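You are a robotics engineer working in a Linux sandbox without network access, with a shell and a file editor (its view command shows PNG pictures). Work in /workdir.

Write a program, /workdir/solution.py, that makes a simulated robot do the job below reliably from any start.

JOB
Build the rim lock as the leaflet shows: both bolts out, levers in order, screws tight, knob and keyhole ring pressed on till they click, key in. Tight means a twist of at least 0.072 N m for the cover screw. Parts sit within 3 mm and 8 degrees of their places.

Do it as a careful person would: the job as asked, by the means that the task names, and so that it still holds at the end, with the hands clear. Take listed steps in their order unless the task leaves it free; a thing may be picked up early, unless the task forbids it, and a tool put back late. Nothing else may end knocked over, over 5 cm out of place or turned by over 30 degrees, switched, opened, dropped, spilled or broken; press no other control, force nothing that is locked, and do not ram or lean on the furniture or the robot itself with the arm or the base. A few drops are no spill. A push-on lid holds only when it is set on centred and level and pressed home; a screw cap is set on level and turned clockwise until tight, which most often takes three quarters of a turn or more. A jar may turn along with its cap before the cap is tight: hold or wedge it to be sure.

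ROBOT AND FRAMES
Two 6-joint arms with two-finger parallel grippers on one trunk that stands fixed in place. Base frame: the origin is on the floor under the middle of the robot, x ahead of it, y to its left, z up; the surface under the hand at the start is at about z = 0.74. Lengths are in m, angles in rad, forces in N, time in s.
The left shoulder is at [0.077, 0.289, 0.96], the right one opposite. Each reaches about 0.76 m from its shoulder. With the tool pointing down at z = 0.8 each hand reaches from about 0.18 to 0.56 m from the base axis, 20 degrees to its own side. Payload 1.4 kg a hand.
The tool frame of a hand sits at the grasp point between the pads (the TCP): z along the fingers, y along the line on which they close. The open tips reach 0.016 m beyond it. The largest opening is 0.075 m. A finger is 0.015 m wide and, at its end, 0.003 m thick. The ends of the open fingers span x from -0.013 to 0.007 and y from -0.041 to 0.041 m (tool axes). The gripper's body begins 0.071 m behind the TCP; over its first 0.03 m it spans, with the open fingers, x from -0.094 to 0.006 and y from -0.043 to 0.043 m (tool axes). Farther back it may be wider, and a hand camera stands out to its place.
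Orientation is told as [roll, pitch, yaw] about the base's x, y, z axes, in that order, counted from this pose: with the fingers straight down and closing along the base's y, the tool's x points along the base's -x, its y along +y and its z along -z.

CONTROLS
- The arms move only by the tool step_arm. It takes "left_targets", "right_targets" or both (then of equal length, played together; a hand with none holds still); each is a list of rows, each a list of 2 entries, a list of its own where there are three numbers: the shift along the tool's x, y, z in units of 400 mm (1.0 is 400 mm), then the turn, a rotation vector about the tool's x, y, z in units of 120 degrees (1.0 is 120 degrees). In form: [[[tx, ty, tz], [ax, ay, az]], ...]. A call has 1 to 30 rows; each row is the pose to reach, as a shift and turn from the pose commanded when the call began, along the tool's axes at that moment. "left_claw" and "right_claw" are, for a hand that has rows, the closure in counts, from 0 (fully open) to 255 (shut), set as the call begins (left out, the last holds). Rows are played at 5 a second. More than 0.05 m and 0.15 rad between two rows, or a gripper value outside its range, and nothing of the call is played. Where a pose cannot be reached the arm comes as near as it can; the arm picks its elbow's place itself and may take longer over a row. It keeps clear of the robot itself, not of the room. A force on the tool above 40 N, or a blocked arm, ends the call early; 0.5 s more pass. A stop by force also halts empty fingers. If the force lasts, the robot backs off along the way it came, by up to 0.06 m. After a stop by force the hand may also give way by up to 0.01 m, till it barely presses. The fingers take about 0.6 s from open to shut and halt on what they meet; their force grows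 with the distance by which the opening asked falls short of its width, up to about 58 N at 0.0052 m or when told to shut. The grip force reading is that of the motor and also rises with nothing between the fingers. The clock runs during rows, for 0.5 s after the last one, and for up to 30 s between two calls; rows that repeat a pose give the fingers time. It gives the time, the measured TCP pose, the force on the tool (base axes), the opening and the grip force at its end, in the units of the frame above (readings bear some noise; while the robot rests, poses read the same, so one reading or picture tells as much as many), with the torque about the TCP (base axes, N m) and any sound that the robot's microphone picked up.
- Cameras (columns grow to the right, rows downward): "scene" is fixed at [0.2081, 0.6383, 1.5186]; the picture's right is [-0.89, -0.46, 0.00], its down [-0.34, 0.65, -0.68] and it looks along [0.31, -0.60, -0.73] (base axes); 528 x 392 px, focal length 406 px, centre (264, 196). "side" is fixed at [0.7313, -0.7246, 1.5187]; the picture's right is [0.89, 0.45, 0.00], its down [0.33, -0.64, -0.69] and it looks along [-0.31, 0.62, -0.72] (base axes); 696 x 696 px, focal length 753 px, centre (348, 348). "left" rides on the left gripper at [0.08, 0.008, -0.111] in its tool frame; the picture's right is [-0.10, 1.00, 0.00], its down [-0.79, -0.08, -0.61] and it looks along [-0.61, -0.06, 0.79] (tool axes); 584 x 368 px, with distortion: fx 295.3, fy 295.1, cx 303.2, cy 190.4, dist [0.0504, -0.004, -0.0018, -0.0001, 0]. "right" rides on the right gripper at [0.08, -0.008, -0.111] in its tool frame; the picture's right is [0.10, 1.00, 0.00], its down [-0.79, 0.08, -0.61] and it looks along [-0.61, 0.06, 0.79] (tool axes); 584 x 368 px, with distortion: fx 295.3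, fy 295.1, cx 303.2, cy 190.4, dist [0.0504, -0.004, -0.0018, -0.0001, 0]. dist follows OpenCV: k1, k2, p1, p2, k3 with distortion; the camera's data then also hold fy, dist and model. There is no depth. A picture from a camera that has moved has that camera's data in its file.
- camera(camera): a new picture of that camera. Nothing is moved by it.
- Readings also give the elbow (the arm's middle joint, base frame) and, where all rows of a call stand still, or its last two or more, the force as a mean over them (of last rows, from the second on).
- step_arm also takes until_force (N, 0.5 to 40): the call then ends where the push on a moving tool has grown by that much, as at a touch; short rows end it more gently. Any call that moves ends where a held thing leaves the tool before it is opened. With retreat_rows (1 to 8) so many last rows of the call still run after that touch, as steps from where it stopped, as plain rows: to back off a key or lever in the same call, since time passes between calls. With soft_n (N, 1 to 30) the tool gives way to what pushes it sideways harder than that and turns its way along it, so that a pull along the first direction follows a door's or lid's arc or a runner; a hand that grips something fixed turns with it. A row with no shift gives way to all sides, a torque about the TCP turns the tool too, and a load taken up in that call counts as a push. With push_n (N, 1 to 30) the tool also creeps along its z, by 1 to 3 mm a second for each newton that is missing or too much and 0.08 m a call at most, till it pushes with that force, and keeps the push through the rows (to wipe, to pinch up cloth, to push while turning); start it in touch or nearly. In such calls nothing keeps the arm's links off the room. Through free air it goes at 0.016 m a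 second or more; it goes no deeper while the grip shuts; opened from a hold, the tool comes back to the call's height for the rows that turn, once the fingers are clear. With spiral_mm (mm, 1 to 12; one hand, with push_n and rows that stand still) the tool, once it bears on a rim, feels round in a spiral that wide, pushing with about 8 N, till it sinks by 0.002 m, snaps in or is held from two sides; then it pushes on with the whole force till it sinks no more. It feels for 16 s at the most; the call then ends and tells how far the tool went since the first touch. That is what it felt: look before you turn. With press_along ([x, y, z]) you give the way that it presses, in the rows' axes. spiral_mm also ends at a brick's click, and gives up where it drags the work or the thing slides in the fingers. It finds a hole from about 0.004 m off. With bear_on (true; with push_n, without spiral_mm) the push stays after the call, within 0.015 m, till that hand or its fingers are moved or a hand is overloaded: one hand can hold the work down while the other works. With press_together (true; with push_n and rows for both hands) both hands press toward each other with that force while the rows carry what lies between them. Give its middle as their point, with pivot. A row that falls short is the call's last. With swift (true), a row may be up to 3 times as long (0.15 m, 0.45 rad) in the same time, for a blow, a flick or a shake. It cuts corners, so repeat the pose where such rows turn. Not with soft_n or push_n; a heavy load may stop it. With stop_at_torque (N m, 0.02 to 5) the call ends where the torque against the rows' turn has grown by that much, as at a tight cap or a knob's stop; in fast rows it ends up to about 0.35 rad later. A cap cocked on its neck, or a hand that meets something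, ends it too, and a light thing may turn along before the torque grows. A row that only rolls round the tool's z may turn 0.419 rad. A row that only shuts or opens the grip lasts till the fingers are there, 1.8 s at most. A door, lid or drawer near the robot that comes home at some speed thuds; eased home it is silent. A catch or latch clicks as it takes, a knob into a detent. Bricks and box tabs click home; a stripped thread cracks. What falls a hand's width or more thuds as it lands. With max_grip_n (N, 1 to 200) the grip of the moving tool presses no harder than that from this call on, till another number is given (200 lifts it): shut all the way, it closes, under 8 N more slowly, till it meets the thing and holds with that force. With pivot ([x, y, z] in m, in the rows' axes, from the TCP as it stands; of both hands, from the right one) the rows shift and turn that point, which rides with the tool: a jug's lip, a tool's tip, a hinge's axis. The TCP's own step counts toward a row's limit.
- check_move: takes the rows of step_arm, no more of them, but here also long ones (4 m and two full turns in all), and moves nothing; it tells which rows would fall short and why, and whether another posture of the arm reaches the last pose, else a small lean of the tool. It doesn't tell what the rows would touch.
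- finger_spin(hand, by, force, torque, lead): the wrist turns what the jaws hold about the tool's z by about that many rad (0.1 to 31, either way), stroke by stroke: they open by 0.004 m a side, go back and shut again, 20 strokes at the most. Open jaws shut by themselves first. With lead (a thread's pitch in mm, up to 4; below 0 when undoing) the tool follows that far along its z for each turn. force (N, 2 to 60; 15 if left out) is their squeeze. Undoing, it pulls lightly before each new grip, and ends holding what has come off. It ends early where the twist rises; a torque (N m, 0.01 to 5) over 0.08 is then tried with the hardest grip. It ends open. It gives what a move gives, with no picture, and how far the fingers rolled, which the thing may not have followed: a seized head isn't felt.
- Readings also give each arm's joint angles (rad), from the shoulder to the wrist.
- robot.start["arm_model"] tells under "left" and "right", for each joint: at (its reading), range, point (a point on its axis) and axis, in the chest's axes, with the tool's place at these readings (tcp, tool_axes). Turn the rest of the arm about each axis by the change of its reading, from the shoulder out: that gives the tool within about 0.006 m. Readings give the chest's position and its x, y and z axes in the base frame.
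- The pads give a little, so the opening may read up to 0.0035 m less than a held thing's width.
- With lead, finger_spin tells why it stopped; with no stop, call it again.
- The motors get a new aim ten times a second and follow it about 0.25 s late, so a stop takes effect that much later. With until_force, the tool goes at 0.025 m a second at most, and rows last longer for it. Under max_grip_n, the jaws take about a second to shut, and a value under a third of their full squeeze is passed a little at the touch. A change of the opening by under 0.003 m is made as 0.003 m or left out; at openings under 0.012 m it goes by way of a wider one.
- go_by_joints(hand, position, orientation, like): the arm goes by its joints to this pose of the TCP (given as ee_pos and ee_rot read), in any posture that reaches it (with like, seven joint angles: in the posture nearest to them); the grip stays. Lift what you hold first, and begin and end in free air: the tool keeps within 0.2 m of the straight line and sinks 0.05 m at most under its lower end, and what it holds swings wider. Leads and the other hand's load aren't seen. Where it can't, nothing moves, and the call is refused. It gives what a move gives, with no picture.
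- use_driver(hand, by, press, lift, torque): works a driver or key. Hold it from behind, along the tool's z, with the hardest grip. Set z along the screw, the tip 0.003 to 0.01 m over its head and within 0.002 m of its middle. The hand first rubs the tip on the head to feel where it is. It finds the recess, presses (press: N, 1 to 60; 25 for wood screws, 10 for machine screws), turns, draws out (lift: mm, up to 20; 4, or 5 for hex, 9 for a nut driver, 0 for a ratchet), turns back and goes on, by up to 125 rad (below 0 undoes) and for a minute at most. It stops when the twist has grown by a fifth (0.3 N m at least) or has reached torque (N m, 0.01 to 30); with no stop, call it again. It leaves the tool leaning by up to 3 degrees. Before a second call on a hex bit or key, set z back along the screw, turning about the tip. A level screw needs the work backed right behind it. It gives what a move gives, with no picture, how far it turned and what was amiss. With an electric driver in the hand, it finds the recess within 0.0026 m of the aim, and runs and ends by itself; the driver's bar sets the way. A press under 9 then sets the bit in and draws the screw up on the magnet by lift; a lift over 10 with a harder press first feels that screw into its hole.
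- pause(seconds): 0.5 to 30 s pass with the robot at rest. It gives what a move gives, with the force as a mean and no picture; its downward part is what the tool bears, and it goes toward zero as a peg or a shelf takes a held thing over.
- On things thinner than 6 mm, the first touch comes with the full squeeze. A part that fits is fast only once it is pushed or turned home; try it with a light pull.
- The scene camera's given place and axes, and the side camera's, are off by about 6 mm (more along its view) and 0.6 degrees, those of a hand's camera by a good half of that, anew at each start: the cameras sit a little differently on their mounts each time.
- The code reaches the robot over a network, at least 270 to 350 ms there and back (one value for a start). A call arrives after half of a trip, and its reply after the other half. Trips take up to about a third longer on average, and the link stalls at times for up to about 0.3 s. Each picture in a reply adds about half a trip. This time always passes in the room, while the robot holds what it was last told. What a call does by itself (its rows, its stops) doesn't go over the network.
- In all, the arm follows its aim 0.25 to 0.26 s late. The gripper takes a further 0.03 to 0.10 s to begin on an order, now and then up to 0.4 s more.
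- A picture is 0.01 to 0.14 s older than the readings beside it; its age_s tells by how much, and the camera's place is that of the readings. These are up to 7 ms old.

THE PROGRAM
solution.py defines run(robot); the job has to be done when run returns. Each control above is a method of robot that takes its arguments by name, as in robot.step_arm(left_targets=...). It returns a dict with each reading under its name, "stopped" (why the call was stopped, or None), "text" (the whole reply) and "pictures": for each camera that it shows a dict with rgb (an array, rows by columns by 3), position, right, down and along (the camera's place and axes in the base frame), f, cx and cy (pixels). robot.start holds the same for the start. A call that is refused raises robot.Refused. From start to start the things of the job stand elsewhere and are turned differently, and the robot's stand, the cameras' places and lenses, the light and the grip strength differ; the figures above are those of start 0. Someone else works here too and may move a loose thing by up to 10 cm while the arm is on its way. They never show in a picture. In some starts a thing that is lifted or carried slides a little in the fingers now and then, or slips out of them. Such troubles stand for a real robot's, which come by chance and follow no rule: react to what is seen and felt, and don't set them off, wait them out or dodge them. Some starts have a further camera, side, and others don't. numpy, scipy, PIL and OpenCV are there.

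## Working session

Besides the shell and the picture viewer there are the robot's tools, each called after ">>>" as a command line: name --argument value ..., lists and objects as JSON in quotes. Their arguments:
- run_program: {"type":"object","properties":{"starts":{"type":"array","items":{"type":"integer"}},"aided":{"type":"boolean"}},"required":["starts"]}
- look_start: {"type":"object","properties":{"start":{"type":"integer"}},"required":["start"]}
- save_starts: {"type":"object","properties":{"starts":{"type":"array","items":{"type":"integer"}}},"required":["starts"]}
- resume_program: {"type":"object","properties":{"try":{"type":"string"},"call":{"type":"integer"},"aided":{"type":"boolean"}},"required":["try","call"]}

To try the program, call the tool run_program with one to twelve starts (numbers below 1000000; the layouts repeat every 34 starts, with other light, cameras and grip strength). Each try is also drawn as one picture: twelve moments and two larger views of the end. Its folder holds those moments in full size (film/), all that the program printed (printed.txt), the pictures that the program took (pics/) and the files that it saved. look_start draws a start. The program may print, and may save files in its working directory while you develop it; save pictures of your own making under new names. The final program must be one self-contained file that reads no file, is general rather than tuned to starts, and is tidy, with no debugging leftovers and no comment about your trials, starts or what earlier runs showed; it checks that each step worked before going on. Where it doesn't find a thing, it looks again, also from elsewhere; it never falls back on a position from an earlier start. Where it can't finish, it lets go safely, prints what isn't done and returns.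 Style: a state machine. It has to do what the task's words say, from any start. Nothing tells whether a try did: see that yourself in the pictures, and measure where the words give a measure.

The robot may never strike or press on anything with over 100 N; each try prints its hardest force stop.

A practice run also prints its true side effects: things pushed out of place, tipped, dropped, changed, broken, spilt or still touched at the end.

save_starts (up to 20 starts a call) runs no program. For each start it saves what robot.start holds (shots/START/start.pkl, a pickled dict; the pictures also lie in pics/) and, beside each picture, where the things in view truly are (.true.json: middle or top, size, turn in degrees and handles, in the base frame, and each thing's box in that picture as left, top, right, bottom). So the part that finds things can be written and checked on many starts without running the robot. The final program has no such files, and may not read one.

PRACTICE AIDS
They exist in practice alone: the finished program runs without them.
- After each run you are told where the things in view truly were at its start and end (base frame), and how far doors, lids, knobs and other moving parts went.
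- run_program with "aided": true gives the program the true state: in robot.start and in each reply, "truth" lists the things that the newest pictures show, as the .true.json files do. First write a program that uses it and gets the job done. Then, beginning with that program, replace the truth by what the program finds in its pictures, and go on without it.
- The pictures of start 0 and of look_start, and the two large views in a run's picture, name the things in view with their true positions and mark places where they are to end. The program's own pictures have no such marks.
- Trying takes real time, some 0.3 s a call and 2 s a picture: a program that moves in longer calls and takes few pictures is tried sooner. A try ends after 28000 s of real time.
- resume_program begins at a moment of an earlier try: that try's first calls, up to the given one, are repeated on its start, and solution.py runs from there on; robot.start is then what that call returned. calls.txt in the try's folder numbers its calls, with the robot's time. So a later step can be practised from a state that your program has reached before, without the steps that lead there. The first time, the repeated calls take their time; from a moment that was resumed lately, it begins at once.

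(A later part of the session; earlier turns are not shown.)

```bash
cd /workdir && cat src/e_find.py src/e_kin.py src/f_arm.py
```

```text
# ---------------------------------------------------------------- finding things by their colours

def ramp(values, low, high):
    return np.clip((values - low) / (high - low), 0, 1)


def silhouette(view, things, grow):
    """Marks the pixels that some things may cover."""
    mask = np.zeros(view.rgb.shape[:2], np.uint8)
    for shape, where in things:
        for corners in shape.corners:
            points = apply(where, corners)
            points = points[(points - view.eye) @ view.camera[:3, 2] > 10]
            if len(points) > 2:
                cv2.fillConvexPoly(mask, cv2.convexHull(np.rint(view.project(points)).astype(np.int32)), 1)
    return cv2.dilate(mask, np.ones((2 * grow + 1,) * 2, np.uint8)) > 0


def materials(view):
    """How much each pixel looks like each material, from 0 to 255, judged against the table near it."""
    tints = view.tints(0.8)
    light, green, blue = np.moveaxis(tints, -1, 0)
    free = ~silhouette(view, view.hand_shapes(), 4)
    teal = free & (green > 0.1) & (green < 0.45) & (blue < 0.7 * green + 0.02) & (blue > -0.15)
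    usual = np.median(tints[teal], axis=0) if teal.sum() > 500 else np.array([4.9, 0.2, 0.0])
    plain = free & (np.abs(green - usual[1]) < 0.09) & (np.abs(blue - usual[2]) < 0.06)
    bright = (light > usual[0] + 0.3) & (green > -0.03) & (blue > -0.15)
    broad = cv2.morphologyEx((bright | ~free).astype(np.uint8), cv2.MORPH_OPEN, np.ones((61, 61), np.uint8)) > 0
    sunlit = free & bright & (broad | (green > 0.06))
    weights = ((plain & (light > usual[0] - 0.25)) | sunlit).astype(np.float32)[..., None]
    sums = cv2.GaussianBlur(np.dstack([tints * weights, weights]), (0, 0), 14)
    light, green, blue = np.moveaxis(tints - (sums[..., :3] + 0.01 * usual) / (sums[..., 3:] + 0.01), -1, 0)
    warm = ramp(-green - blue, 0.22, 0.42) * ramp(-blue, 0.02, 0.1)
    dark = ramp(-light, -0.3, -0.1) * ramp(blue - green, 0.1, 0.2) * (1 - warm)
    foreign = np.maximum(ramp(-green, 0.04, 0.11), ramp(np.abs(blue), 0.1, 0.2))
    shares = {"free": free, "table": 1 - foreign, "warm": warm, "dark": dark, "steel": foreign * (1 - warm),
              "white": ramp(light, 0.05, 0.25) * foreign * ramp(blue, -0.22, -0.12),
              "yellow": ramp(-blue, 0.3, 0.5) * ramp(-green, 0.1, 0.2), "red": ramp(blue - green, 0.5, 0.8),
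              "green": ramp(green - blue, 0.25, 0.5), "blue": ramp(blue, 0.2, 0.35)}
    return {name: (share * 255).astype(np.uint8) for name, share in shares.items()}


class Chart:
    """What some pictures show of a level plane, seen from above."""
    CELL = 2.0
    LOW, HIGH = np.array([150.0, -600.0]), np.array([830.0, 600.0])

    def __init__(self, views, height, known=()):
        eyes = np.array([view.eye[:2] for view in views])
        self.low = np.maximum(self.LOW, eyes.min(0) - 420)
        axes = [np.arange(a, b, self.CELL) for a, b in zip(self.low, np.minimum(self.HIGH, eyes.max(0) + 420))]
        self.cells = np.dstack([*np.meshgrid(*axes, indexing="ij"), np.full([len(a) for a in axes], height)])
        self.layers = []
        for view in views:
            view.materials = view.materials or materials(view)
            uv = view.project(self.cells).astype(np.float32)
            clear = ((view.materials["free"] > 0) & ~silhouette(view, known, 2)).astype(np.float32)
            sight = self.cells - view.eye
            sharpness = (np.abs(sight[..., 2]) * 250 / (sight ** 2).sum(2)) ** 4
            self.layers.append((view, uv, cv2.remap(clear, uv, None, cv2.INTER_LINEAR) * sharpness.astype(np.float32)))

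    def of(self, material):
        """From -1 to 1 how much each cell looks like the material; slightly below 0 where it was not seen."""
        votes = sum(weight * (cv2.remap(view.materials[material], uv, None, cv2.INTER_LINEAR) / np.float32(127.5) - 1)
                    for view, uv, weight in self.layers)
        return (votes - 0.0006) / (sum(weight for _, _, weight in self.layers) + 0.003)


def stencils(shape, rest, yaws):
    """For each yaw, weights over the shape's footprint and over a band round it."""
    points = apply(rest, shape.origin + (np.argwhere(shape.voxels) + 0.5) * shape.VOXEL)[:, :2]
    half = int(np.linalg.norm(points, axis=1).max() / Chart.CELL) + 10
    fine = np.zeros((4 * (2 * half + 1),) * 2, np.uint8)
    fine[tuple((4 * (points / Chart.CELL + half + 0.5)).astype(int).T)] = 1
    fine = cv2.morphologyEx(fine, cv2.MORPH_CLOSE, np.ones((3, 3), np.uint8))
    away = ndimage.distance_transform_edt(1 - fine) * Chart.CELL / 4
    masks = np.dstack([fine, (away > 2 + shape.radius / 60) & (away < 7 + shape.radius / 20)]).astype(np.float32)
    masks = cv2.resize(masks, None, fx=0.25, fy=0.25, interpolation=cv2.INTER_AREA)
    for yaw in yaws:
        turned = cv2.warpAffine(masks, cv2.getRotationMatrix2D((half, half), yaw, 1), masks.shape[:2])
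        yield np.moveaxis(turned / turned.sum((0, 1)), -1, 0)


def likely_places(part, rest, views, known, count):
    """The places at which the colours best suit the part, as (suitability, frame on the table)."""
    mark = part.mark or part.shape
    chart = Chart(views, TABLE + apply(rest, mark.centre)[2], known)
    inside = chart.of(part.colour)
    around = chart.of(part.ground) if part.ground else -inside
    yaws = [0.0] if part.is_round(rest) else np.arange(0, 360, np.clip(600 / mark.radius, 4, 20))
    fits = np.array([cv2.filter2D(inside, -1, inner, borderType=cv2.BORDER_CONSTANT)
                     + cv2.filter2D(around, -1, outer, borderType=cv2.BORDER_CONSTANT)
                     for inner, outer in stencils(mark, rest, yaws)]) / 2
    best = fits.max(0)
    peaks = np.argwhere((best == ndimage.maximum_filter(best, int(mark.radius / 5) + 5)) & (best > 0.3))
    peaks = sorted(map(tuple, peaks), key=lambda cell: -best[cell])[:count]
    return [(best[i, j], flat(*chart.cells[i, j, :2], TABLE, yaws[fits[:, i, j].argmax()])) for i, j in peaks]


def best_views(views, shape, where, known, count):
    """The pictures that show most of a shape, and show it largest."""
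    points = apply(where, shape.some(40))
    worth = [view.sees(points, known).mean() ** 2 * view.eye[2] / np.linalg.norm(view.eye - points.mean(0)) ** 2
             for view in views]
    return [views[k] for k in np.argsort(worth)[::-1][:count] if worth[k] > 0.3 * max(worth)]


def fit_lying(part, guess, views, known, shift, yaw):
    """Fits a part that lies within about that many mm and degrees of the guess."""
    match = Match(views, part.shape, known, part.cue)
    frame = pose(apply(guess, part.shape.centre))
    stride = max(1.0, shift / 6)
    yaws = [0] if part.is_round(guess) else steps(yaw, min(5.0, 150 * stride / part.shape.radius))
    guess = match.search(guess, frame, steps(shift, stride), steps(shift, stride), [0], [0], [0], yaws)
    if part.rock:
        for scale in (1, 0.5):
            rock = steps(part.rock * scale, 4 * scale)
            guess = match.search(guess, frame, *[steps(6 * scale, 3 * scale)] * 2, rock, rock, rock, steps(2, 2) * scale)
    found = match.refine(guess, frame, part.looseness + sigmas((0, 0, 0.8), 0))
    return match.score(found), found


def search(part, rest, views, known, count=4):
    """Sightings of a part as (likelihood, pose), the best first."""
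    sightings = []
    for suitability, place in likely_places(part, rest, views, known, count):
        chosen = best_views(views, part.shape, place @ rest, known, 3)
        for flip in (0,) if part.is_round(rest) else (0, 180):
            middle = pose(apply(rest, (part.mark or part.shape).centre) * (1, 1, 0))
            guess = place @ middle @ flat(0, 0, 0, flip) @ inv(middle) @ rest
            score, found = fit_lying(part, guess, chosen, known, 4 + part.shape.radius / 30, 6 + 400 / part.shape.radius)
            sightings.append((score * suitability, found))
    return sorted(sightings, key=lambda s: -s[0])

# ---------------------------------------------------------------- arm geometry

def spun(axis, angles):
    """Poses that turn about the x, y or z axis (0, 1 or 2) by an array of angles."""
    i, j = (axis + 1) % 3, (axis + 2) % 3
    t = np.tile(np.eye(4), (*np.shape(angles), 1, 1))
    t[..., i, i] = t[..., j, j] = np.cos(angles)
    t[..., j, i] = np.sin(angles)
    t[..., i, j] = -t[..., j, i]
    return t


class Linkage:
    """Kinematics of one arm. At zero the upper arm stands, the forearm is level and the hand hangs."""
    AXES = (2, 1, 1, 1, 0, 2)
    STRETCHED = 0.2 - np.pi / 2

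    def __init__(self, model, chest):
        moving = [0, 1, 3, 4, 5, 6]
        at, limits, axes, points = (np.array(model[k])[moving] for k in ("at", "range", "axis", "point"))
        points = (points + chest) * 1000
        tool = pose((np.array(model["tcp"]) + chest) * 1000, Rotation.from_matrix(model["tool_axes"]).as_matrix().T)
        wrist = points[4] + axes[4] * ((points[5] - points[4]) @ axes[4])
        self.base = np.r_[points[0, :2], points[1, 2]]
        self.lengths = np.linalg.norm(np.diff([self.base, *points[1:4], wrist], axis=0), axis=1)
        self.wrist = apply(inv(tool), wrist)
        offset, upper, fore, drop = self.lengths
        self.links = [pose(self.base), pose(X * offset), pose(Z * upper), pose(X * fore), pose(-Z * drop), pose()]
        self.flange = inv(pose(self.wrist, HAND_DOWN))
        start = self.joints(tool)
        signs = np.sign([frame[:3, k] @ axis for frame, k, axis in zip(self.frames(start), self.AXES, axes)])
        self.limits = np.sort(start[:, None] + signs[:, None] * (limits - at[:, None]))

    def frames(self, joints):
        """The pose of each link, and last that of the tool."""
        frames = [np.eye(4)]
        for link, axis, angle in zip(self.links, self.AXES, np.moveaxis(joints, -1, 0)):
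            frames.append(frames[-1] @ link @ spun(axis, angle))
        return frames[1:] + [frames[-1] @ self.flange]

    def tool(self, joints):
        return self.frames(joints)[-1]

    def joints(self, tool):
        """Joint angles for tool poses; NaN where the arm is too short."""
        offset, upper, fore, drop = self.lengths
        x, y, z = np.moveaxis(tool[..., :3, :3] @ self.wrist + tool[..., :3, 3] - self.base, -1, 0)
        yaw = np.arctan2(y, x)
        m = spun(2, -yaw)[..., :3, :3] @ tool[..., :3, :3] @ HAND_DOWN
        pitch = np.arctan2(m[..., 0, 2], m[..., 2, 2])
        out, up = np.hypot(x, y) - offset + drop * np.sin(pitch), z + drop * np.cos(pitch)
        span = np.hypot(out, up)
        with np.errstate(invalid="ignore"):
            shoulder = np.arctan2(out, up) - np.arccos((upper ** 2 + span ** 2 - fore ** 2) / (2 * upper * span))
            elbow = np.arcsin((upper ** 2 + fore ** 2 - span ** 2) / (2 * upper * fore))
            side = -np.arcsin(m[..., 1, 2])
        return np.stack([yaw, shoulder, elbow, pitch - shoulder - elbow, side,
                         np.arctan2(m[..., 1, 0], m[..., 1, 1])], -1)

    def leeway(self, joints):
        """Degrees left to the nearest joint limit or to the stretched elbow."""
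        room = np.minimum(joints - self.limits[:, 0], self.limits[:, 1] - joints)
        room[..., 2] = np.minimum(room[..., 2], (joints[..., 2] - self.STRETCHED) / 2)
        return np.degrees(np.nan_to_num(room.min(-1), nan=-1.0))

# ---------------------------------------------------------------- one arm

def hand_points(opening):
    """Points on the fingers, palm, wrist and camera, in the tool's frame."""
    points = []
    for z in (16, 14, 11, 8, 4, 0, -5, -11, -18, -26, -37, -50):
        back, front, inner, outer = (np.interp(-z, -FINGER[:, 0], column) for column in FINGER.T[1:])
        points += [(x, side * (opening / 2 + y), z) for x in np.linspace(back, front, 5 if z > 6 else 7)
                   for y in (inner, outer) for side in (1, -1)]
    points += itertools.product(np.linspace(-94, 9, 6), np.linspace(-48, 48, 6), [-55])
    points += itertools.product((-94, -44, 9), (-48, 48), (-80, -105))
    points += itertools.product((-85, -44, -5), (-38, 38), (-140, -200))
    points += itertools.product((40, 74, 102), (-20, 20), (-104, -132))
    return np.array(points)


def hand_shapes(opening):
    return [(FINGERS[side], pose((0, side * opening / 2, 0))) for side in (1, -1)] + [(PALM, pose())]


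def platform_gap(points):
    """How far points stay from the platform that the arms stand on."""
    return np.maximum(points[..., 0] - 160, points[..., 2] - 860)


def glide(start, end, stride=30.0, with_start=False):
    """Evenly spaced poses on the straight way from start to end."""
    shift, swing = end[:3, 3] - start[:3, 3], rotvec(end[:3, :3] @ start[:3, :3].T)
    count = int(max(np.linalg.norm(shift) / stride, np.linalg.norm(swing) / 0.1)) + 1
    return [nudged(start, np.r_[shift, swing] * k / count, start[:3, 3]) for k in range(not with_start, count + 1)]


def camera_pose(picture):
    axes = np.array([picture["right"], picture["down"], picture["along"]]).T
    return pose(np.array(picture["position"]) * 1000, Rotation.from_matrix(axes).as_matrix())


class Arm:
    """Moves one hand in true coordinates and takes its pictures.

    The motors' readings are off by a constant angle and a little sag at each joint, and the
    camera and the shoulder sit a little off their mounts. `errors` holds all that once it has
    been measured. The first joint also has some play, which is kept track of as it turns.
    """
    SAFE_HEIGHT, HEADROOM = TABLE + 125, 22
    LAG = np.array([2.2, 4.3, 1.5, 1.0, 3.7, 3.3]) / 1000
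    ERROR_DOUBT = np.r_[np.radians([2.0] * 6), 5e-5, 8e-5, 2e-4, 2e-4, sigmas(0.8, 0.3), sigmas(5, 0.7)]
    PLAY = 0.0015
    ATTITUDES = [turn(Z, yaw) @ turn(Y, -tilt) @ turn(X, lean) @ HAND_DOWN
                 for yaw in range(-165, 180, 15) for tilt in (-20, -10, 0, 10, 20, 30) for lean in (-15, 0, 15)]

    def __init__(self, robot, side):
        self.robot, self.side = robot, side
        self.sign = 1 if side == "left" else -1
        self.linkage = Linkage(robot.start["arm_model"][side], np.array(robot.start["chest position"]))
        self.swing, self.play_taken = 0.0, 0.0
        self.take(robot.start)
        self.lose_aim()
        self.mount = inv(self.reading) @ camera_pose(robot.start["pictures"][side])
        self.errors = np.zeros(len(self.ERROR_DOUBT))
        self.lag, self.load, self.droop = np.zeros(6), np.zeros((0, 3)), np.zeros(6)
        self.roof, self.charted = lambda points: TABLE + 35, False

    def take(self, reply):
        """Keeps the readings of a reply."""
        orientation = Rotation.from_euler("xyz", reply[f"{self.side}_ee_rot"]).as_matrix() @ HAND_DOWN
        reading = pose(np.array(reply[f"{self.side}_ee_pos"]) * 1000, orientation)
        swing = self.linkage.joints(reading)[0]
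        self.swing, self.play_taken = swing, np.clip(self.play_taken + self.swing - swing, -self.PLAY, self.PLAY)
        self.reading = nudged(reading, np.r_[0, 0, 0, Z * self.play_taken], self.linkage.base)
        self.opening = reply[f"{self.side}_opening"] * 1000
        self.reply = reply

    # ---- readings and true poses

    def camera(self, reading, errors):
        joints = self.linkage.joints(reading)
        frames = self.linkage.frames(joints)
        weight = apply(reading, (-44, 0, -110))
        levers = [np.cross(f[:3, k], f[:3, 3] - weight)[2] for f, k in zip(frames[1:5], Linkage.AXES[1:5])]
        joints += errors[:6] + np.r_[0, errors[6:10] * levers, 0]
        camera = self.linkage.tool(joints) @ self.mount @ pose(errors[10:13], rot(errors[13:16]))
        return nudged(camera, errors[16:], self.linkage.base)

    def true_pose(self, reading):
        return self.camera(reading, self.errors) @ inv(self.mount)

    @property
    def tool(self):
        return self.true_pose(self.reading)

    def rough_joints(self, tools):
        shoulder = nudged(pose(), self.errors[16:], self.linkage.base)
        mount = self.mount @ pose(self.errors[10:13], rot(self.errors[13:16]))
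        return self.linkage.joints(inv(shoulder) @ tools @ self.mount @ inv(mount)) - self.errors[:6]

    def leeway(self, tools):
        return self.linkage.leeway(self.rough_joints(tools))

    def reading_for(self, tool):
        if self.leeway(tool) < -3:
            raise Setback(f"a pose is out of the {self.side} arm's reach")
        reading = self.linkage.tool(self.rough_joints(tool))
        return reading @ inv(self.true_pose(reading)) @ tool

    # ---- moves

    def lose_aim(self):
        self.aim, self.aim_known = self.reading, False

    def try_play(self, aims, **options):
        """Commands a row of poses, given as the motors read them, and tells whether it was played to its end."""
        for chunk in np.array_split(np.array(aims), (len(aims) - 1) // 30 + 1):
            rows = [[list(s[:3, 3] / 400), list(np.degrees(rotvec(s[:3, :3])) / 120)] for s in inv(self.aim) @ chunk]
            self.take(self.robot.step_arm(**{f"{self.side}_targets": rows}, **options))
            for turned in np.nan_to_num(np.diff(self.linkage.joints(np.array([self.aim, *chunk])), axis=0)):
                self.lag = np.clip(self.lag + turned, -self.LAG, self.LAG)
            self.aim = chunk[-1]
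            if self.reply["stopped"] or "out of reach" in self.reply["text"]:
                self.lose_aim()
                return False
        return True

    def play(self, aims, **options):
        if not self.try_play(aims, **options):
            raise Setback(self.reply["stopped"] or f"the {self.side} hand fell short of a pose")

    def aim_for(self, target, start):
        """The aim that ends on a pose when coming from `start`: past it by as much as friction and load hold back."""
        joints, before = (self.linkage.joints(reading) for reading in (self.reading_for(target), start))
        return self.linkage.tool(joints + np.nan_to_num(self.LAG * np.tanh((joints - before) / 0.004)) + self.droop)

    def move(self, target, stride=15.0):
        self.play(glide(self.aim, self.aim_for(target, self.reading), stride))

    def as_read(self, way):
        """A true direction as the motors read it here."""
        return np.linalg.solve((np.array([self.true_pose(shifted(self.reading, axis))[:3, 3] for axis in (X, Y, Z)])
                                - self.tool[:3, 3]).T, way)

    def lower(self, depth, way=Z):
        self.play(glide(self.aim, shifted(self.aim, -depth * self.as_read(way)), 3.0))

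    def aside(self):
        return turn(Z, np.degrees(self.swing) + 60) @ X * 4

    def hop(self, landing, height=4.0, way=Z):
        """Rises, and comes down on a new aim. It always swings in the same way, which makes the friction repeat."""
        up = self.as_read(way)
        self.play([*glide(shifted(self.aim, up * height), shifted(landing, up * height + self.aside()), 15.0, True),
                   *glide(shifted(landing, up * (height + 2)), landing, 3.0, True)])

    def settle(self, target, within=1.0, point=(0, 0, 0), way=Z):
        """Hops onto a pose in free air, and again with a corrected aim, until a point of the tool lies that near its place."""
        landing = self.aim_for(target, shifted(self.reading_for(target), 6 * way + self.aside()))
        for _ in range(4):
            self.hop(landing, way=way)
            miss = twist_between(self.tool, target, point)
            if np.linalg.norm(miss[:3]) > 12:
                break
            if np.linalg.norm(miss[:3] - 0.6 * way * (miss[:3] @ way)) < within and np.linalg.norm(miss[3:]) < 0.012:
                return
            landing = nudged(self.aim, miss * (0.9, 0.9, 0.9, 0.6, 0.6, 0.6), apply(self.aim, point))
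        if np.linalg.norm(miss[:3]) > 4:
            raise Setback(f"something is in the way of the {self.side} hand")

    def land(self, target, way, height, touch=False):
        """Lines the fingertips up at some height before a pose, and goes straight on to it, or till they touch there."""
        tips = 16 * Z
        self.settle(shifted(target, height * way), 0.7, tips, way)
        self.lower((apply(self.tool, tips) - apply(target, tips)) @ way + touch, way)
        if (short := (self.tool - target)[2, 3] + touch) > 1.2:
            self.lower(min(short, 2.5))

    def strain(self, point):
        """How far the aim lies beyond where a point of the tool has got to."""
        return apply(self.aim, point) - apply(self.reading, point)

    def outline(self, joints):
        """Where the points of the hand and of its load truly are at some joint angles."""
        return apply(self.true_pose(self.linkage.tool(joints)), np.vstack([hand_points(self.opening), self.load]))

    def lifted(self, joints, rise):
        """Joint angles with the tool that much higher. Near its limits the arm draws in and the wrist gives way."""
        inward = -turn(Z, np.degrees(joints[0])) @ X
        options = self.linkage.joints(np.array([shifted(self.linkage.tool(joints), Z * rise + inward * by)
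                                                for by in np.linspace(0, rise, 8)]))
        bent = np.nan_to_num(options[:, 2], nan=-np.pi) > min(joints[2], self.linkage.STRETCHED + 0.06) - 1e-6
        chosen = options[bent.argmax()] if bent.any() else joints
        return np.clip(chosen, self.linkage.limits[:, 0] + 0.02, self.linkage.limits[:, 1] - 0.02)

    def route(self, start, end, level):
        """Joint angles for the way up, across and down, with the hand and its load crossing above a level."""
        def climb(joints):
            rise = max(0.0, level - self.outline(joints)[:, 2].min())
            return [self.lifted(joints, by) for by in np.linspace(0, rise, int(rise / 20) + 2)]
        up, down = climb(start), climb(end)
        across = np.linspace(up[-1], down[-1], int(np.abs(down[-1] - up[-1]).max() / 0.09) + 2)
        return up, [climb(joints)[-1] for joints in across], down[::-1]

    def travel(self, target):
        """Goes to a pose in free air, no higher than it takes to clear what lies beneath the way."""
        start, end = self.linkage.joints(self.reading), self.linkage.joints(self.reading_for(target))
        points = np.vstack([self.outline(joints) for joints in self.route(start, end, self.SAFE_HEIGHT)[1]])
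        spare = (points[:, 2] - self.roof(points)).min() - self.HEADROOM if self.charted else 0
        up, across, down = self.route(start, end, self.SAFE_HEIGHT - max(spare, 0))
        if not self.aim_known:
            self.follow(self.linkage.tool(np.array(up)))
            self.regain_aim()
            up = up[-1:]
        self.follow(self.linkage.tool(np.array([*up[1:], *across, *down]) + self.droop))
        if len(self.load):
            self.weigh()

    def weigh(self):
        """Measures, in free air, by how much the load pulls the joints down."""
        behind = np.nan_to_num(self.linkage.joints(self.aim) - self.linkage.joints(self.reading) - self.lag)
        self.droop = behind - np.clip(behind, -self.LAG, self.LAG)

    def unload(self):
        self.load, self.droop = np.zeros((0, 3)), np.zeros(6)

    def follow(self, poses):
        self.play([aim for a, b in zip([self.aim, *poses], poses) for aim in glide(a, b, 40.0)])

    def regain_aim(self):
        """Commands an absolute pose, so that the relative rows count from a known one."""
        angles = Rotation.from_matrix(self.aim[:3, :3] @ HAND_DOWN).as_euler("xyz")
        self.take(self.robot.go_by_joints(hand=self.side, position=list(self.aim[:3, 3] / 1000),
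                                          orientation=list(angles)))
        self.aim_known = True

    def set_opening(self, width, force=200):
        claw = int(np.clip(round(255 * (1 - width / WIDEST)), 0, 255))
        self.play([self.aim] * (4 if force > 8 else 8), max_grip_n=force, **{f"{self.side}_claw": claw})

    def park(self):
        rest = pose((230, self.sign * 400, 960), turn(Z, self.sign * 20) @ HAND_DOWN)
        if np.linalg.norm((self.tool - rest)[:3, 3]) > 40:
            self.travel(rest)

    # ---- pictures

    def place(self, view):
        """Sets the camera's pose and the hand's shapes of a picture by the present calibration."""
        view.camera = self.camera(view.reading, self.errors)
        view.hand = [(shape, inv(self.mount) @ where) for shape, where in view.shapes]

    def look(self):
        self.take(self.robot.pause(seconds=0.5))
        view = View(self.robot.camera(camera=self.side)["pictures"][self.side])
        view.arm, view.reading, view.shapes = self, self.reading, hand_shapes(self.opening)
        self.place(view)
        return view

    def find_eye(self, pictures):
        """Measures where the camera sits on the hand, from the mean of some pictures of the open fingers."""
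        hand = pose(Z * 2 * TABLE)
        view = View(dict(pictures[0], rgb=np.mean([picture["rgb"] for picture in pictures], axis=0)), hand @ self.mount)
        match = Match([view], open_jaws(self.sign))
        jaws = match.search(hand, view.camera, steps(9, 0.6), steps(9, 0.6), steps(15, 1.5), [0], [0], [0])
        jaws = match.refine(jaws, view.camera, sigmas(4, 0.2), (2.5, 2, 1.5, 1, 0.7, 0.7, 0.7))
        self.mount = inv(jaws) @ view.camera

    def vantages(self, spot, distances):
        """Reachable poses from which the camera has a spot in plain sight, and how poor each view is."""
        sight = self.mount[:3, :3] @ unit(np.array([0, -0.27, 1]))
        tools = np.array([pose(spot - r @ (self.mount[:3, 3] + sight * d), r) for d in distances for r in self.ATTITUDES])
        slants = np.degrees(np.arccos(-tools[:, 2, :3] @ sight))
        flaws = np.maximum(slants, 22) + np.repeat(distances, len(self.ATTITUDES)) / 8 - min(distances) / 8
        ok = self.leeway(tools) > 5
        points = apply_each(tools[ok], hand_points(WIDEST)[::3])
        out, up = points[..., 0], points[..., 2] - TABLE
        ok[ok] = ((points[..., 2] > self.roof(points) + 35) & (out < LEAFLET_FOOT + LEAFLET_SLOPE * up)
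                  & (platform_gap(points) > 25)).all(1)
        return tools[ok], flaws[ok]

    def effort(self, tools):
        """Degrees by which the busiest joint has to turn to get to each pose."""
        return np.degrees(np.abs(self.rough_joints(tools) - self.linkage.joints(self.reading)).max(-1))

    def look_at(self, spot, distances):
        tools, flaws = self.vantages(spot, distances)
        if not len(tools):
            raise Setback(f"the {self.side} camera cannot be brought to a place")
        self.travel(tools[np.argmin(flaws + 0.25 * self.effort(tools))])
        return self.look()
```

```bash
cd /workdir && cat src/g_parts.py src/h_calib.py src/i_bench.py
```

```text
# ---------------------------------------------------------------- the parts and how to hold them

PAD = np.array([(x, 0, z) for z in np.arange(16, -12, -0.25) for x in np.arange(-27, 5.6, 0.25)
                if x >= -5.2 - (16 - z) * 0.8])
TILTS = steps(60, 7.5)
SPINS = [flat(0, 0, 0, yaw) for yaw in range(0, 360, 15)]


@dataclass
class Grip:
    tool: np.ndarray    # the tool's pose in the part's frame
    width: float
    slack: float        # how much wider than that the fingers come to it
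    cost: float
    final: bool         # the part can be put home in this grip


def pinches(point, across, width, beyond, cost=0.0, final=True, down=-Z, tilts=TILTS, leans=(0,), slack=8.0):
    """Grips that close along `across` on a point, with the fingertips that far beyond it."""
    grips = []
    for tilt in tilts:
        r = turn(Y, tilt)
        depths = PAD @ r[2]
        spot = PAD[np.abs(depths - depths.max() + beyond) < 0.2].mean(0)
        for y, lean in itertools.product((across, -across), leans):
            axes = np.c_[np.cross(y, down), y, down] @ turn(X, lean)
            grips.append(Grip(pose(point - axes @ r @ spot, axes @ r), width, slack,
                              cost + (lean / 12) ** 2, final and not lean))
    return grips


def round_about(point, width, beyond, yaws, cost=0.0):
    return [grip for yaw in yaws for grip in pinches(point, turn(Z, yaw) @ X, width, beyond, cost)]


def any_way(point, across, width, beyond, cost=1.0, down=-Z):
    """Grips from all sides on a line through a part. They only serve to carry it."""
    return [grip for quarter in range(4) for grip in pinches(point, across, width, beyond, cost, False,
                                                             turn(across, 90 * quarter) @ down, steps(45, 15), (-15, 0, 15))]


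def askew(point, width, beyond, down):
    """Grips on a lying rod that bring it round as the fingers close."""
    return [grip for skew in (-40, -20, 20, 40)
            for grip in pinches(point, turn(down, skew) @ X, width, beyond, 1.5 + (skew / 25) ** 2, False, down,
                                steps(45, 15), (-15, 0, 15), 10 + abs(skew) / 4)]


def lying(shape, rotation=np.eye(3), height=0.0):
    """The pose in which a shape, so turned, rests with its middle over the origin."""
    corners = np.vstack(shape.corners) @ rotation.T
    low, high = corners.min(0), corners.max(0)
    return pose((*-(low + high)[:2] / 2, height - low[2]), rotation)


@dataclass(eq=False)
class Thing:
    """Something on the bench, and how to know it in a picture."""
    name: str
    shape: Shape
    colour: str
    rests: list = None          # poses in which it may lie, the likeliest first
    mark: Shape = None          # the piece of it that has the colour, if not all
    ground: str = "table"       # what is seen round that piece; None for anything else
    cue: str = "shade"          # what shows its edges best against the table
    rock: float = 0.0           # mm and degrees by which it may lie off its resting pose
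    twins: list = None          # turns that leave it as it was
    where: np.ndarray = None
    tumbled: bool = False       # it lies in none of its resting poses
    dismissed: list = field(default_factory=list)

    def __post_init__(self):
        self.rests = self.rests or [lying(self.shape)]
        self.twins = np.array(self.twins or [pose()])

    @property
    def middle(self):
        return apply(self.where, self.shape.centre)

    @property
    def looseness(self):
        """The spread of its pose, in base axes, about a fair guess of where it lies."""
        return sigmas((5, 5, self.rock or 0.3), (self.rock or 0.2, self.rock or 0.2, 8))

    def at_rest(self, where):
        """The resting pose that is nearest to a fitted one."""
        if self.rock or self.tumbled:
            return where
        rest, twin = min(itertools.product(self.rests, self.twins), key=lambda pair: np.linalg.norm(
            (pair[0][2] - (where @ pair[1])[2] + (0, 0, 0, TABLE)) * (50, 50, 50, 1)))
        turned = (where @ twin)[:3, :3] @ rest[:3, :3].T
        place = flat(0, 0, TABLE, heading(turned[:2, 0] + turned[1::-1, 1] * (1, -1))) @ rest @ inv(twin)
        return shifted(place, (apply(where, self.shape.centre) - apply(place, self.shape.centre)) * (1, 1, 0))

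    def is_round(self, where):
        return len(self.twins) >= len(SPINS) and abs(where[2, 2]) > 0.9

    def apart(self, a, b):
        """By how many mm and degrees two poses of it differ."""
        shift = np.linalg.norm(twist_between(a, b, self.shape.centre)[:3])
        if len(self.twins) >= len(SPINS):
            cosine = a[:3, 2] @ b[:3, 2]
            return shift, np.degrees(np.arccos(min(1.0, abs(cosine) if self.shape in (SPRING, RING) else cosine)))
        return shift, min(angle_between(a @ twin, b) for twin in self.twins)


@dataclass(eq=False)
class Part(Thing):
    """A piece of the lock, and how it goes in."""
    home: np.ndarray = None     # its pose in the case's frame
    entry: float = 0.0          # how far above its home it begins to be guided
    drop: float = 0.0           # how far above its home the fingers may stop
    enough: float = 1.3         # up to this far above its home it counts as in
    tip: tuple = (0, 0, 0)      # the point of it that has the least room going in
    grips: list = None
    finish: str = None          # "screw" or "press", if it has to be made fast
    failed_grips: list = field(default_factory=list)
    fitted: bool = False

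    def shunned(self, tools):
        """An extra cost on the grips that are like one that has failed."""
        return sum(1.5 * np.exp(((tools[:, :3, :3] * t[:3, :3]).sum((1, 2)) - 3) * 4) for t in self.failed_grips)


def fixtures():
    return (Thing("case", CASE, "dark", [pose()], mark=Shape(box(-75, 75, -56, 56, 8, RIM)), ground="warm"),
            Thing("lever rack", RACK, "warm"), Thing("spindle stand", STAND, "warm"))


def works():
    """The parts that go into the case, in the leaflet's order."""
    yield Part("deadbolt", DEADBOLT, "warm", home=pose((*PIVOT, FLOOR)), entry=19, tip=(30, 0, 0),
               grips=pinches((78, 0, 9), Y, 24, 3) + pinches((101, 0, 10), Y, 24, 2, 1)
               + pinches((88.5, 0, 10), X, 36.1, 4, 0.3) + any_way((80, 0, 8), Y, 24, 3)
               + any_way((80, 0, 8), Z, 16, 3, down=Y) + any_way((35, 0, 1.5), Y, 20, 2, 2))
    tail = Shape(Prism(arc(0, 0, 9.5, 98, 262) + [(31, -13.8), (31, 10), (20.3, 12.3)], 0, 3))
    flat_grips = (pinches((42, 0, 1.5), Y, 28, 2.3) + pinches((42, 0, 1.5), Y, 28, 1.3, 0.5)
                  + pinches((12.4, 0, 1.5), X, 43.8, 1.3, 3, False, slack=4.5)
                  + pinches((60, 0, 1.5), X, 8, 1.3, 3.5, False, slack=4.5)
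                  + any_way((42, 0, 1.5), Y, 28, 2.5, 2) + any_way((55, 0, 1.5), Y, 28, 1.5, 2)
                  + any_way((0, 0, 1.5), Y, 19.2, 1.5, 2) + any_way((20, 0, 1.5), Z, 3, 0.5, 2, Y))
    for k, colour in enumerate(("red", "yellow", "green", "blue", "white")):
        yield Part(f"{colour} lever", LEVER, colour, [lying(LEVER, height=14), lying(LEVER)], tail, None,
                   home=pose((*PIVOT, 15 + 3 * k)), entry=16 - 3 * k, drop=0.3, enough=1.6, grips=flat_grips)
    yield Part("latch", LATCH, "warm", home=pose((-55.5, LATCH_LINE, FLOOR)), entry=19, tip=(85, 0, 0),
               grips=pinches((66, 0, 1.8), Y, 10, 1.8, 0.5) + pinches((127.5, 7, 11), X, 34, 2.5, 0.5)
               + any_way((119, 0, 8), Y, 20, 3, 0.5) + any_way((119, 0, 8), Z, 16, 3, down=Y)
               + any_way((85, 0, 1.8), Y, 10, 1.8))
    yield Part("follower", FOLLOWER, "warm", home=flat(*HUB, FLOOR, -90), entry=9,
               grips=round_about((0, 0, 15.3), 17.8, 2.7, range(0, 180, 15), 0.4)
               + round_about((0, 0, 13), 17.8, 4, range(60, 121, 15)) + any_way((0, 0, 9), Y, 17.8, 3)
               + any_way((0, 0, 9), Z, 18, 3, down=Y) + any_way((23, 0, 9.5), Y, 7, 2.5, 2))
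    yield Part("spring", SPRING, "steel", [lying(SPRING, turn(Y, 90), 0.4)], cue="tint",
               twins=[spin @ pose(r=turn(X, flip)) for spin in SPINS[::2] for flip in (0, 180)],
               home=pose((40.5, LATCH_LINE, 21.5), turn(Y, 90)), entry=12.5, drop=2, enough=3.3,
               grips=pinches((0, 0, 0), Y, 12, 2.5, down=X) + pinches((0, 0, 0), Y, 12, 2.5, 0.7, down=X, slack=4.5)
               + any_way((0, 0, 8), Y, 12, 3) + pinches((0, 0, 0), Z, 27, 3.5, 2, False, down=X))


def trim():
    """The cover and what goes onto it, in the leaflet's order."""
    yield Part("cover", COVER, "dark", [lying(COVER, height=8)], rock=12, home=pose((0, 0, RIM)), entry=4.3, tip=(-46, 0, 0),
               grips=[grip for off in steps(75, 15) for grip in round_about((*HUB, 9), 23.8, 5, [22 + off], (off / 35) ** 2)])
    level = turn(X, 79.5) @ -Z
    by_head = (pinches((0, 0, 15.9), X, 8.8, 3.5, tilts=[0]) + pinches((0, 0, 15.9), X, 8.8, 4, 1, down=level)
               + pinches((0, 0, 6.5), X, 4.9, 2.4, 0.5, False, level, leans=(-15, 0, 15))
               + pinches((0, 0, 15.9), X, 8.8, 2.5, 1.2, False, level, leans=(-20, -10, 10, 20))
               + askew((0, 0, 7), 4.9, 2.4, level))
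    for name, hole in zip(("first", "second"), SCREW_HOLES):
        yield Part(f"{name} screw", SCREW, "steel", [lying(SCREW, turn(X, -79.5))], cue="tint", twins=SPINS,
                   home=pose((*hole, LID - 14)), entry=14, drop=10, enough=12, grips=by_head, finish="screw")
    yield Part("spindle", SPINDLE, "steel", twins=SPINS[::6], home=flat(*HUB, FLOOR), entry=33.5,
               grips=round_about((0, 0, 47), 7.7, 7, range(0, 90, 15)) + pinches((0, 0, 49), X, 7.7, 3.5, 1, down=Y)
               + any_way((0, 0, 20), X, 8, 3.5))
    yield Part("rose", ROSE, "warm", twins=SPINS, home=pose((*HUB, LID)), entry=11.5,
               grips=pinches((0, 0, 1.2), X, 46, 1.2) + pinches((0, 0, 1.2), X, 46, 3, 1, False, Z)
               + pinches((0, 0, 1.2), X, 46, 3, 2, False, Y))
    yield Part("keyhole ring", RING, "warm", twins=[spin @ flip for spin in SPINS for flip in (pose(), pose(9 * Z, turn(X, 180)))],
               home=pose((*RING_SEAT, LID)), entry=4.2, enough=2.5, finish="press",
               grips=pinches((0, 0, 5.5), X, 32, 3.5) + pinches((0, 0, 4.5), X, 32, 3, 1, False, Y))
    yield Part("knob", KNOB, "white", twins=SPINS, home=pose((*HUB, 45.5)), entry=20.5, enough=15, finish="press",
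               grips=pinches((0, 0, 32.3), X, 48.8, 10) + any_way((0, 0, 32.3), X, 48.8, 8) + any_way((0, 0, 8), X, 22.4, 4))
    level = turn(X, 97) @ -Z
    yield Part("key", KEY, "steel", [lying(KEY, turn(X, -97))], cue="tint", home=pose((*KEYHOLE, FLOOR)), entry=26,
               grips=pinches((0, 0, 76), Y, 3.6, 13) + pinches((0, 0, 73.5), X, 32, 7, 0.5)
               + [grip for z in (38, 26) for grip in pinches((0, 0, z), X, 6, 4, (38 - z) / 12, False, level, leans=steps(30, 10))]
               + askew((0, 0, 38), 6, 4, level) + any_way((0, 0, 38), X, 6, 3, 1.5) + any_way((0, 0, 38), Y, 6, 3, 1.5))


# ---------------------------------------------------------------- calibration against the things on the bench

class Sighting:
    """A thing's pose relative to the camera, as one picture has it."""
    UNMODELLED = sigmas(0.4, 0.4)

    def __init__(self, match, thing, found):
        self.view, self.thing, self.score = match.views[0], thing, match.score(found)
        self.seen = inv(self.view.camera) @ found
        by_size = np.r_[(apply(found, thing.shape.centre) - self.view.eye) * 0.5 / thing.shape.radius, 0, 0, 0]
        self.weight = np.linalg.inv(2 * match.covariance + np.diag(self.UNMODELLED ** 2) + np.outer(by_size, by_size))

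    def miss(self, errors):
        camera = self.view.arm.camera(self.view.reading, errors)
        return twist_between(self.thing.where, camera @ self.seen, self.thing.shape.centre)


def first_sighting(case, view):
    """Sights the case from a camera whose own pose is known only roughly."""
    fits = []
    for _, place in likely_places(case, pose(), [view], [], 1):
        middle = apply(place, CASE.centre)
        along, distance = unit(middle - view.eye), np.linalg.norm(middle - view.eye)
        across = unit(np.cross(along, view.camera[:3, 1]))
        frame = pose(middle, np.c_[across, np.cross(along, across), along])
        for flip in (0, 180):
            match = Match([view], CASE)
            found = match.search(place @ flat(0, 0, 0, flip), frame, steps(10, 2), steps(10, 2),
                                 steps(0.081, 0.02) * distance, steps(4, 4), steps(4, 4), steps(4, 2))
            found = match.refine(match.refine(found, frame, sigmas(15, 4)), frame, sigmas(15, 4))
            fits.append(Sighting(match, case, found))
    fits.sort(key=lambda fit: -fit.score)
    return fits[0] if fits and fits[0].score > max(0.28, 1.12 * fits[1].score) else None


def next_sighting(thing, view, others):
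    """Sights a thing whose place is known to some millimetres."""
    if view.sees(apply(thing.where, thing.shape.some(40)), others).mean() < 0.5:
        return None
    match, frame = Match([view], thing.shape, others, thing.cue), pose(apply(thing.where, thing.shape.centre))
    found = match.search(thing.where, frame, steps(7, 1), steps(7, 1), steps(4, 2), [0], [0], steps(1, 1))
    sighting = Sighting(match, thing, match.refine(found, frame, sigmas(6, 1.5)))
    return sighting if sighting.score > 0.33 else None


def adjust(arms, sightings):
    """Sets the arms' errors and the things' poses so that all sightings agree."""
    things = list(dict.fromkeys(s.thing for s in sightings))
    doubts = [Arm.ERROR_DOUBT] * len(arms) + [thing.looseness * (10, 10, 1, 1, 1, 1) for thing in things]
    doubt = np.concatenate(doubts)
    slots = dict(zip([*arms, *things], np.split(np.arange(len(doubt)), np.cumsum([len(d) for d in doubts]))))
    state = np.concatenate([*[arm.errors for arm in arms], np.zeros(6 * len(things))])
    for thing in things:
        thing.where = thing.at_rest(thing.where)
    for tolerance in (1e4, 100, 20, 8, 8):
        normal, pull = np.diag(doubt ** -2.0), -state / doubt ** 2
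        for s in sightings:
            errors, rows = s.view.arm.errors, np.zeros((6, len(doubt)))
            miss = s.miss(errors)
            rows[:, slots[s.thing]] = -np.eye(6)
            for slot, step in zip(slots[s.view.arm], np.diag(Arm.ERROR_DOUBT / 100)):
                rows[:, slot] = (s.miss(errors + step) - miss) / step.sum()
            weight = s.weight / (1 + miss @ s.weight @ miss / tolerance)
            normal += rows.T @ weight @ rows
            pull -= rows.T @ weight @ miss
        step = np.linalg.solve(normal, pull)
        state += step
        for arm in arms:
            arm.errors = state[slots[arm]].copy()
        for thing in things:
            thing.where = nudged(thing.where, step[slots[thing]], apply(thing.where, thing.shape.centre))


def varied_vantages(arm, spot, count):
    """Poses that look at a spot from postures as unlike one another as can be, in a short round."""
    tools, slants = map(np.concatenate, zip(*[arm.vantages(spot, [d]) for d in (230, 290, 360, 430)]))
    tools = tools[slants <= max(45, np.median(slants))]
    joints = arm.rough_joints(tools) * (2, 1.5, 1.5, 1, 1.5, 0.6)
    chosen = [np.argmin(arm.effort(tools))]
    while len(chosen) < count:
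        chosen.append(np.linalg.norm(joints[:, None] - joints[chosen], axis=2).min(1).argmax())
    return tools[sorted(chosen, key=lambda k: joints[k, 5])]


# ---------------------------------------------------------------- what is known of the bench

class Bench:
    """The things on the bench, where they are, and the pictures that tell so."""
    ROUNDS = (((260, 350), (260, 50), (460, 50), (650, 70), (670, 350), (470, 350)),
              ((250, 470), (230, 190), (380, 200), (560, 200), (730, 210), (590, 470), (400, 480)))

    def __init__(self, arms):
        self.arms = arms
        self.case, self.rack, self.stand = fixtures()
        self.parts = [*works(), *trim()]
        self.named = {part.name: part for part in self.parts}
        self.views = []
        self.vacated = []
        self.rounds = 0
        self.clutter = None

    def others(self, *things):
        return [(other.shape, other.where) for other in (self.case, self.rack, self.stand, *self.parts)
                if other.where is not None and other not in things]

    def roof(self, points):
        """The height of whatever stands on the bench beneath or beside each point."""
        heights = self.clutter.roof(points)
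        for shape, where in self.others():
            corners = apply(where, np.vstack(shape.corners))
            near = ((points > corners.min(0) - 20) & (points < corners.max(0) + 20))[..., :2].all(-1)
            heights[near] = np.maximum(heights[near], corners[:, 2].max())
        return heights

    def use(self, arm):
        """Gets the other arm out of the way of this one."""
        for other in self.arms:
            if other is not arm:
                other.park()
        return arm

    def look_at(self, spot, distances=(200, 230, 270, 340)):
        """A picture of a spot from the hand that can see it from most nearly above."""
        def awkwardness(arm):
            tools, flaws = arm.vantages(spot, distances)
            return (flaws + 0.05 * arm.effort(tools)).min(initial=np.inf)
        return self.use(min(self.arms, key=awkwardness)).look_at(spot, distances)

    # ---- surveying

    def look_round(self):
        """Takes pictures of the whole bench, each time from other places than the time before."""
        views = []
        for arm in self.arms:
            self.use(arm).set_opening(WIDEST)
            views += [arm.look_at(np.array([x, arm.sign * y, TABLE]), [340]) for x, y in self.ROUNDS[self.rounds % 2]]
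        self.rounds += 1
        return views

    def calibrate(self, sightings):
        adjust(self.arms, sightings)
        for view in self.views:
            view.arm.place(view)

    def settle_case(self, sightings):
        """Calibrates on the largest group of sightings of the case that agree."""
        poses = [sighting.view.camera @ sighting.seen for sighting in sightings]
        agree = np.array([[np.linalg.norm((a - b)[:3, 3]) < 50 and angle_between(a, b) < 15 for b in poses] for a in poses])
        best = np.argmax(agree @ [sighting.score for sighting in sightings])
        self.case.where = poses[best]
        self.calibrate(list(itertools.compress(sightings, agree[best])))

    def survey(self):
        """Finds the case, measures the arms against it, and then finds everything else."""
        self.views += self.look_round()
        for arm in self.arms:
            own = [view for view in self.views if view.arm is arm]
            arm.find_eye([view.picture for view in own])
            for view in own:
                arm.place(view)
        sightings = list(filter(None, (first_sighting(self.case, view) for view in self.views)))
        if not sightings:
            raise Setback("the lock case was not found")
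        self.settle_case(sightings)
        for arm in self.arms[::-1]:
            for tool in varied_vantages(self.use(arm), self.case.middle, 6):
                arm.travel(tool)
                self.views.append(arm.look())
                sightings += filter(None, [first_sighting(self.case, self.views[-1])])
        self.settle_case(sightings)
        plain = [part for part in self.parts if part.colour != "steel"]
        things = [self.rack, self.stand, *sorted(plain, key=lambda part: -part.shape.radius)]
        for _ in range(2):
            for thing in things:
                self.locate(thing, self.views)
            self.calibrate([sighting for thing in (self.case, *things) if thing.where is not None
                            for view in self.views if (sighting := next_sighting(thing, view, self.others(thing)))])
        for part in sorted(set(self.parts) - set(plain), key=lambda part: (-part.shape.radius, part.name)):
            self.locate(part, self.views)
        self.clutter = Clutter(self.views, self.others())
        for arm in self.arms:
            arm.roof, arm.charted = self.roof, True

    def locate(self, thing, views, ghosts=()):
        """Looks for a thing in some pictures, and tells whether it was found."""
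        if thing.shape is SPINDLE and self.stand.where is not None:
            thing.where = shifted(self.stand.where, Z * 4)
            return True
        for rest in thing.rests:
            bottom = TABLE + apply(rest, np.vstack(thing.shape.corners))[:, 2].min()
            known = [(shape, where) for shape, where in [*self.others(thing), *ghosts]
                     if shape is not RACK or bottom < TABLE + 10]
            for likelihood, where in search(thing, rest, views, known, 5 if thing.cue == "tint" else 2):
                middle = apply(where, thing.shape.centre)
                if likelihood > 0.08 and all(np.linalg.norm(middle - d) > 12 for d in thing.dismissed):
                    thing.where = where
                    return True
        thing.where = None
        return False

    def sight_lock(self, view, part, where):
        """The case's pose as a close picture has it, with a part at `where` in the foreground."""
        cover = self.named["cover"]
        anchor, place = (cover, cover.home) if cover.fitted else (self.case, pose())
        match = Match([view], anchor.shape, [*self.others(anchor, part), (part.shape, where)])
        _, found = track(match, anchor.where, pose(anchor.middle), sigmas((1.5, 1.5, 0.6), (0.3, 0.3, 0.7)),
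                         (steps(6, 1), steps(6, 1), [0], [0], [0], steps(2, 1)))
        return found @ inv(place)


class Clutter:
    """Where the table bears something that is none of the known things."""
    HEIGHT = 28

    def __init__(self, views, known):
        chart = Chart(views, TABLE + 3, known)
        taken = ndimage.binary_opening(chart.of("table") < -0.5, np.ones((4, 4)))
        broad = ndimage.binary_opening(taken & (chart.cells[..., 0] > LEAFLET_FOOT - 30), np.ones((20, 40)))
        self.low = chart.low
        self.to_any, to_broad, within = (ndimage.distance_transform_edt(m) * Chart.CELL for m in (~taken, ~broad, broad))
        self.to_broad = to_broad - within if broad.any() else np.full(broad.shape, 999.0)

    def _at(self, distances, points):
        cells = np.clip(np.rint((points[..., :2] - self.low) / Chart.CELL), 0, np.array(distances.shape) - 1)
        return distances[tuple(np.moveaxis(cells.astype(int), -1, 0))]

    def gap(self, points):
        return np.maximum(self._at(self.to_any, points), points[..., 2] - TABLE - self.HEIGHT)

    def roof(self, points):
        tall = np.where(points[..., 0] > LEAFLET_FOOT + 80, 100, self.HEIGHT + 10)
        return TABLE + np.where(self._at(self.to_any, points) < 20, tall, 10)

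    def leaflet_gap(self, points):
        """How far points stay in front of the broad things that lean at the back of the bench."""
        return self._at(self.to_broad, points) + LEAFLET_SLOPE * (points[..., 2] - TABLE)
```

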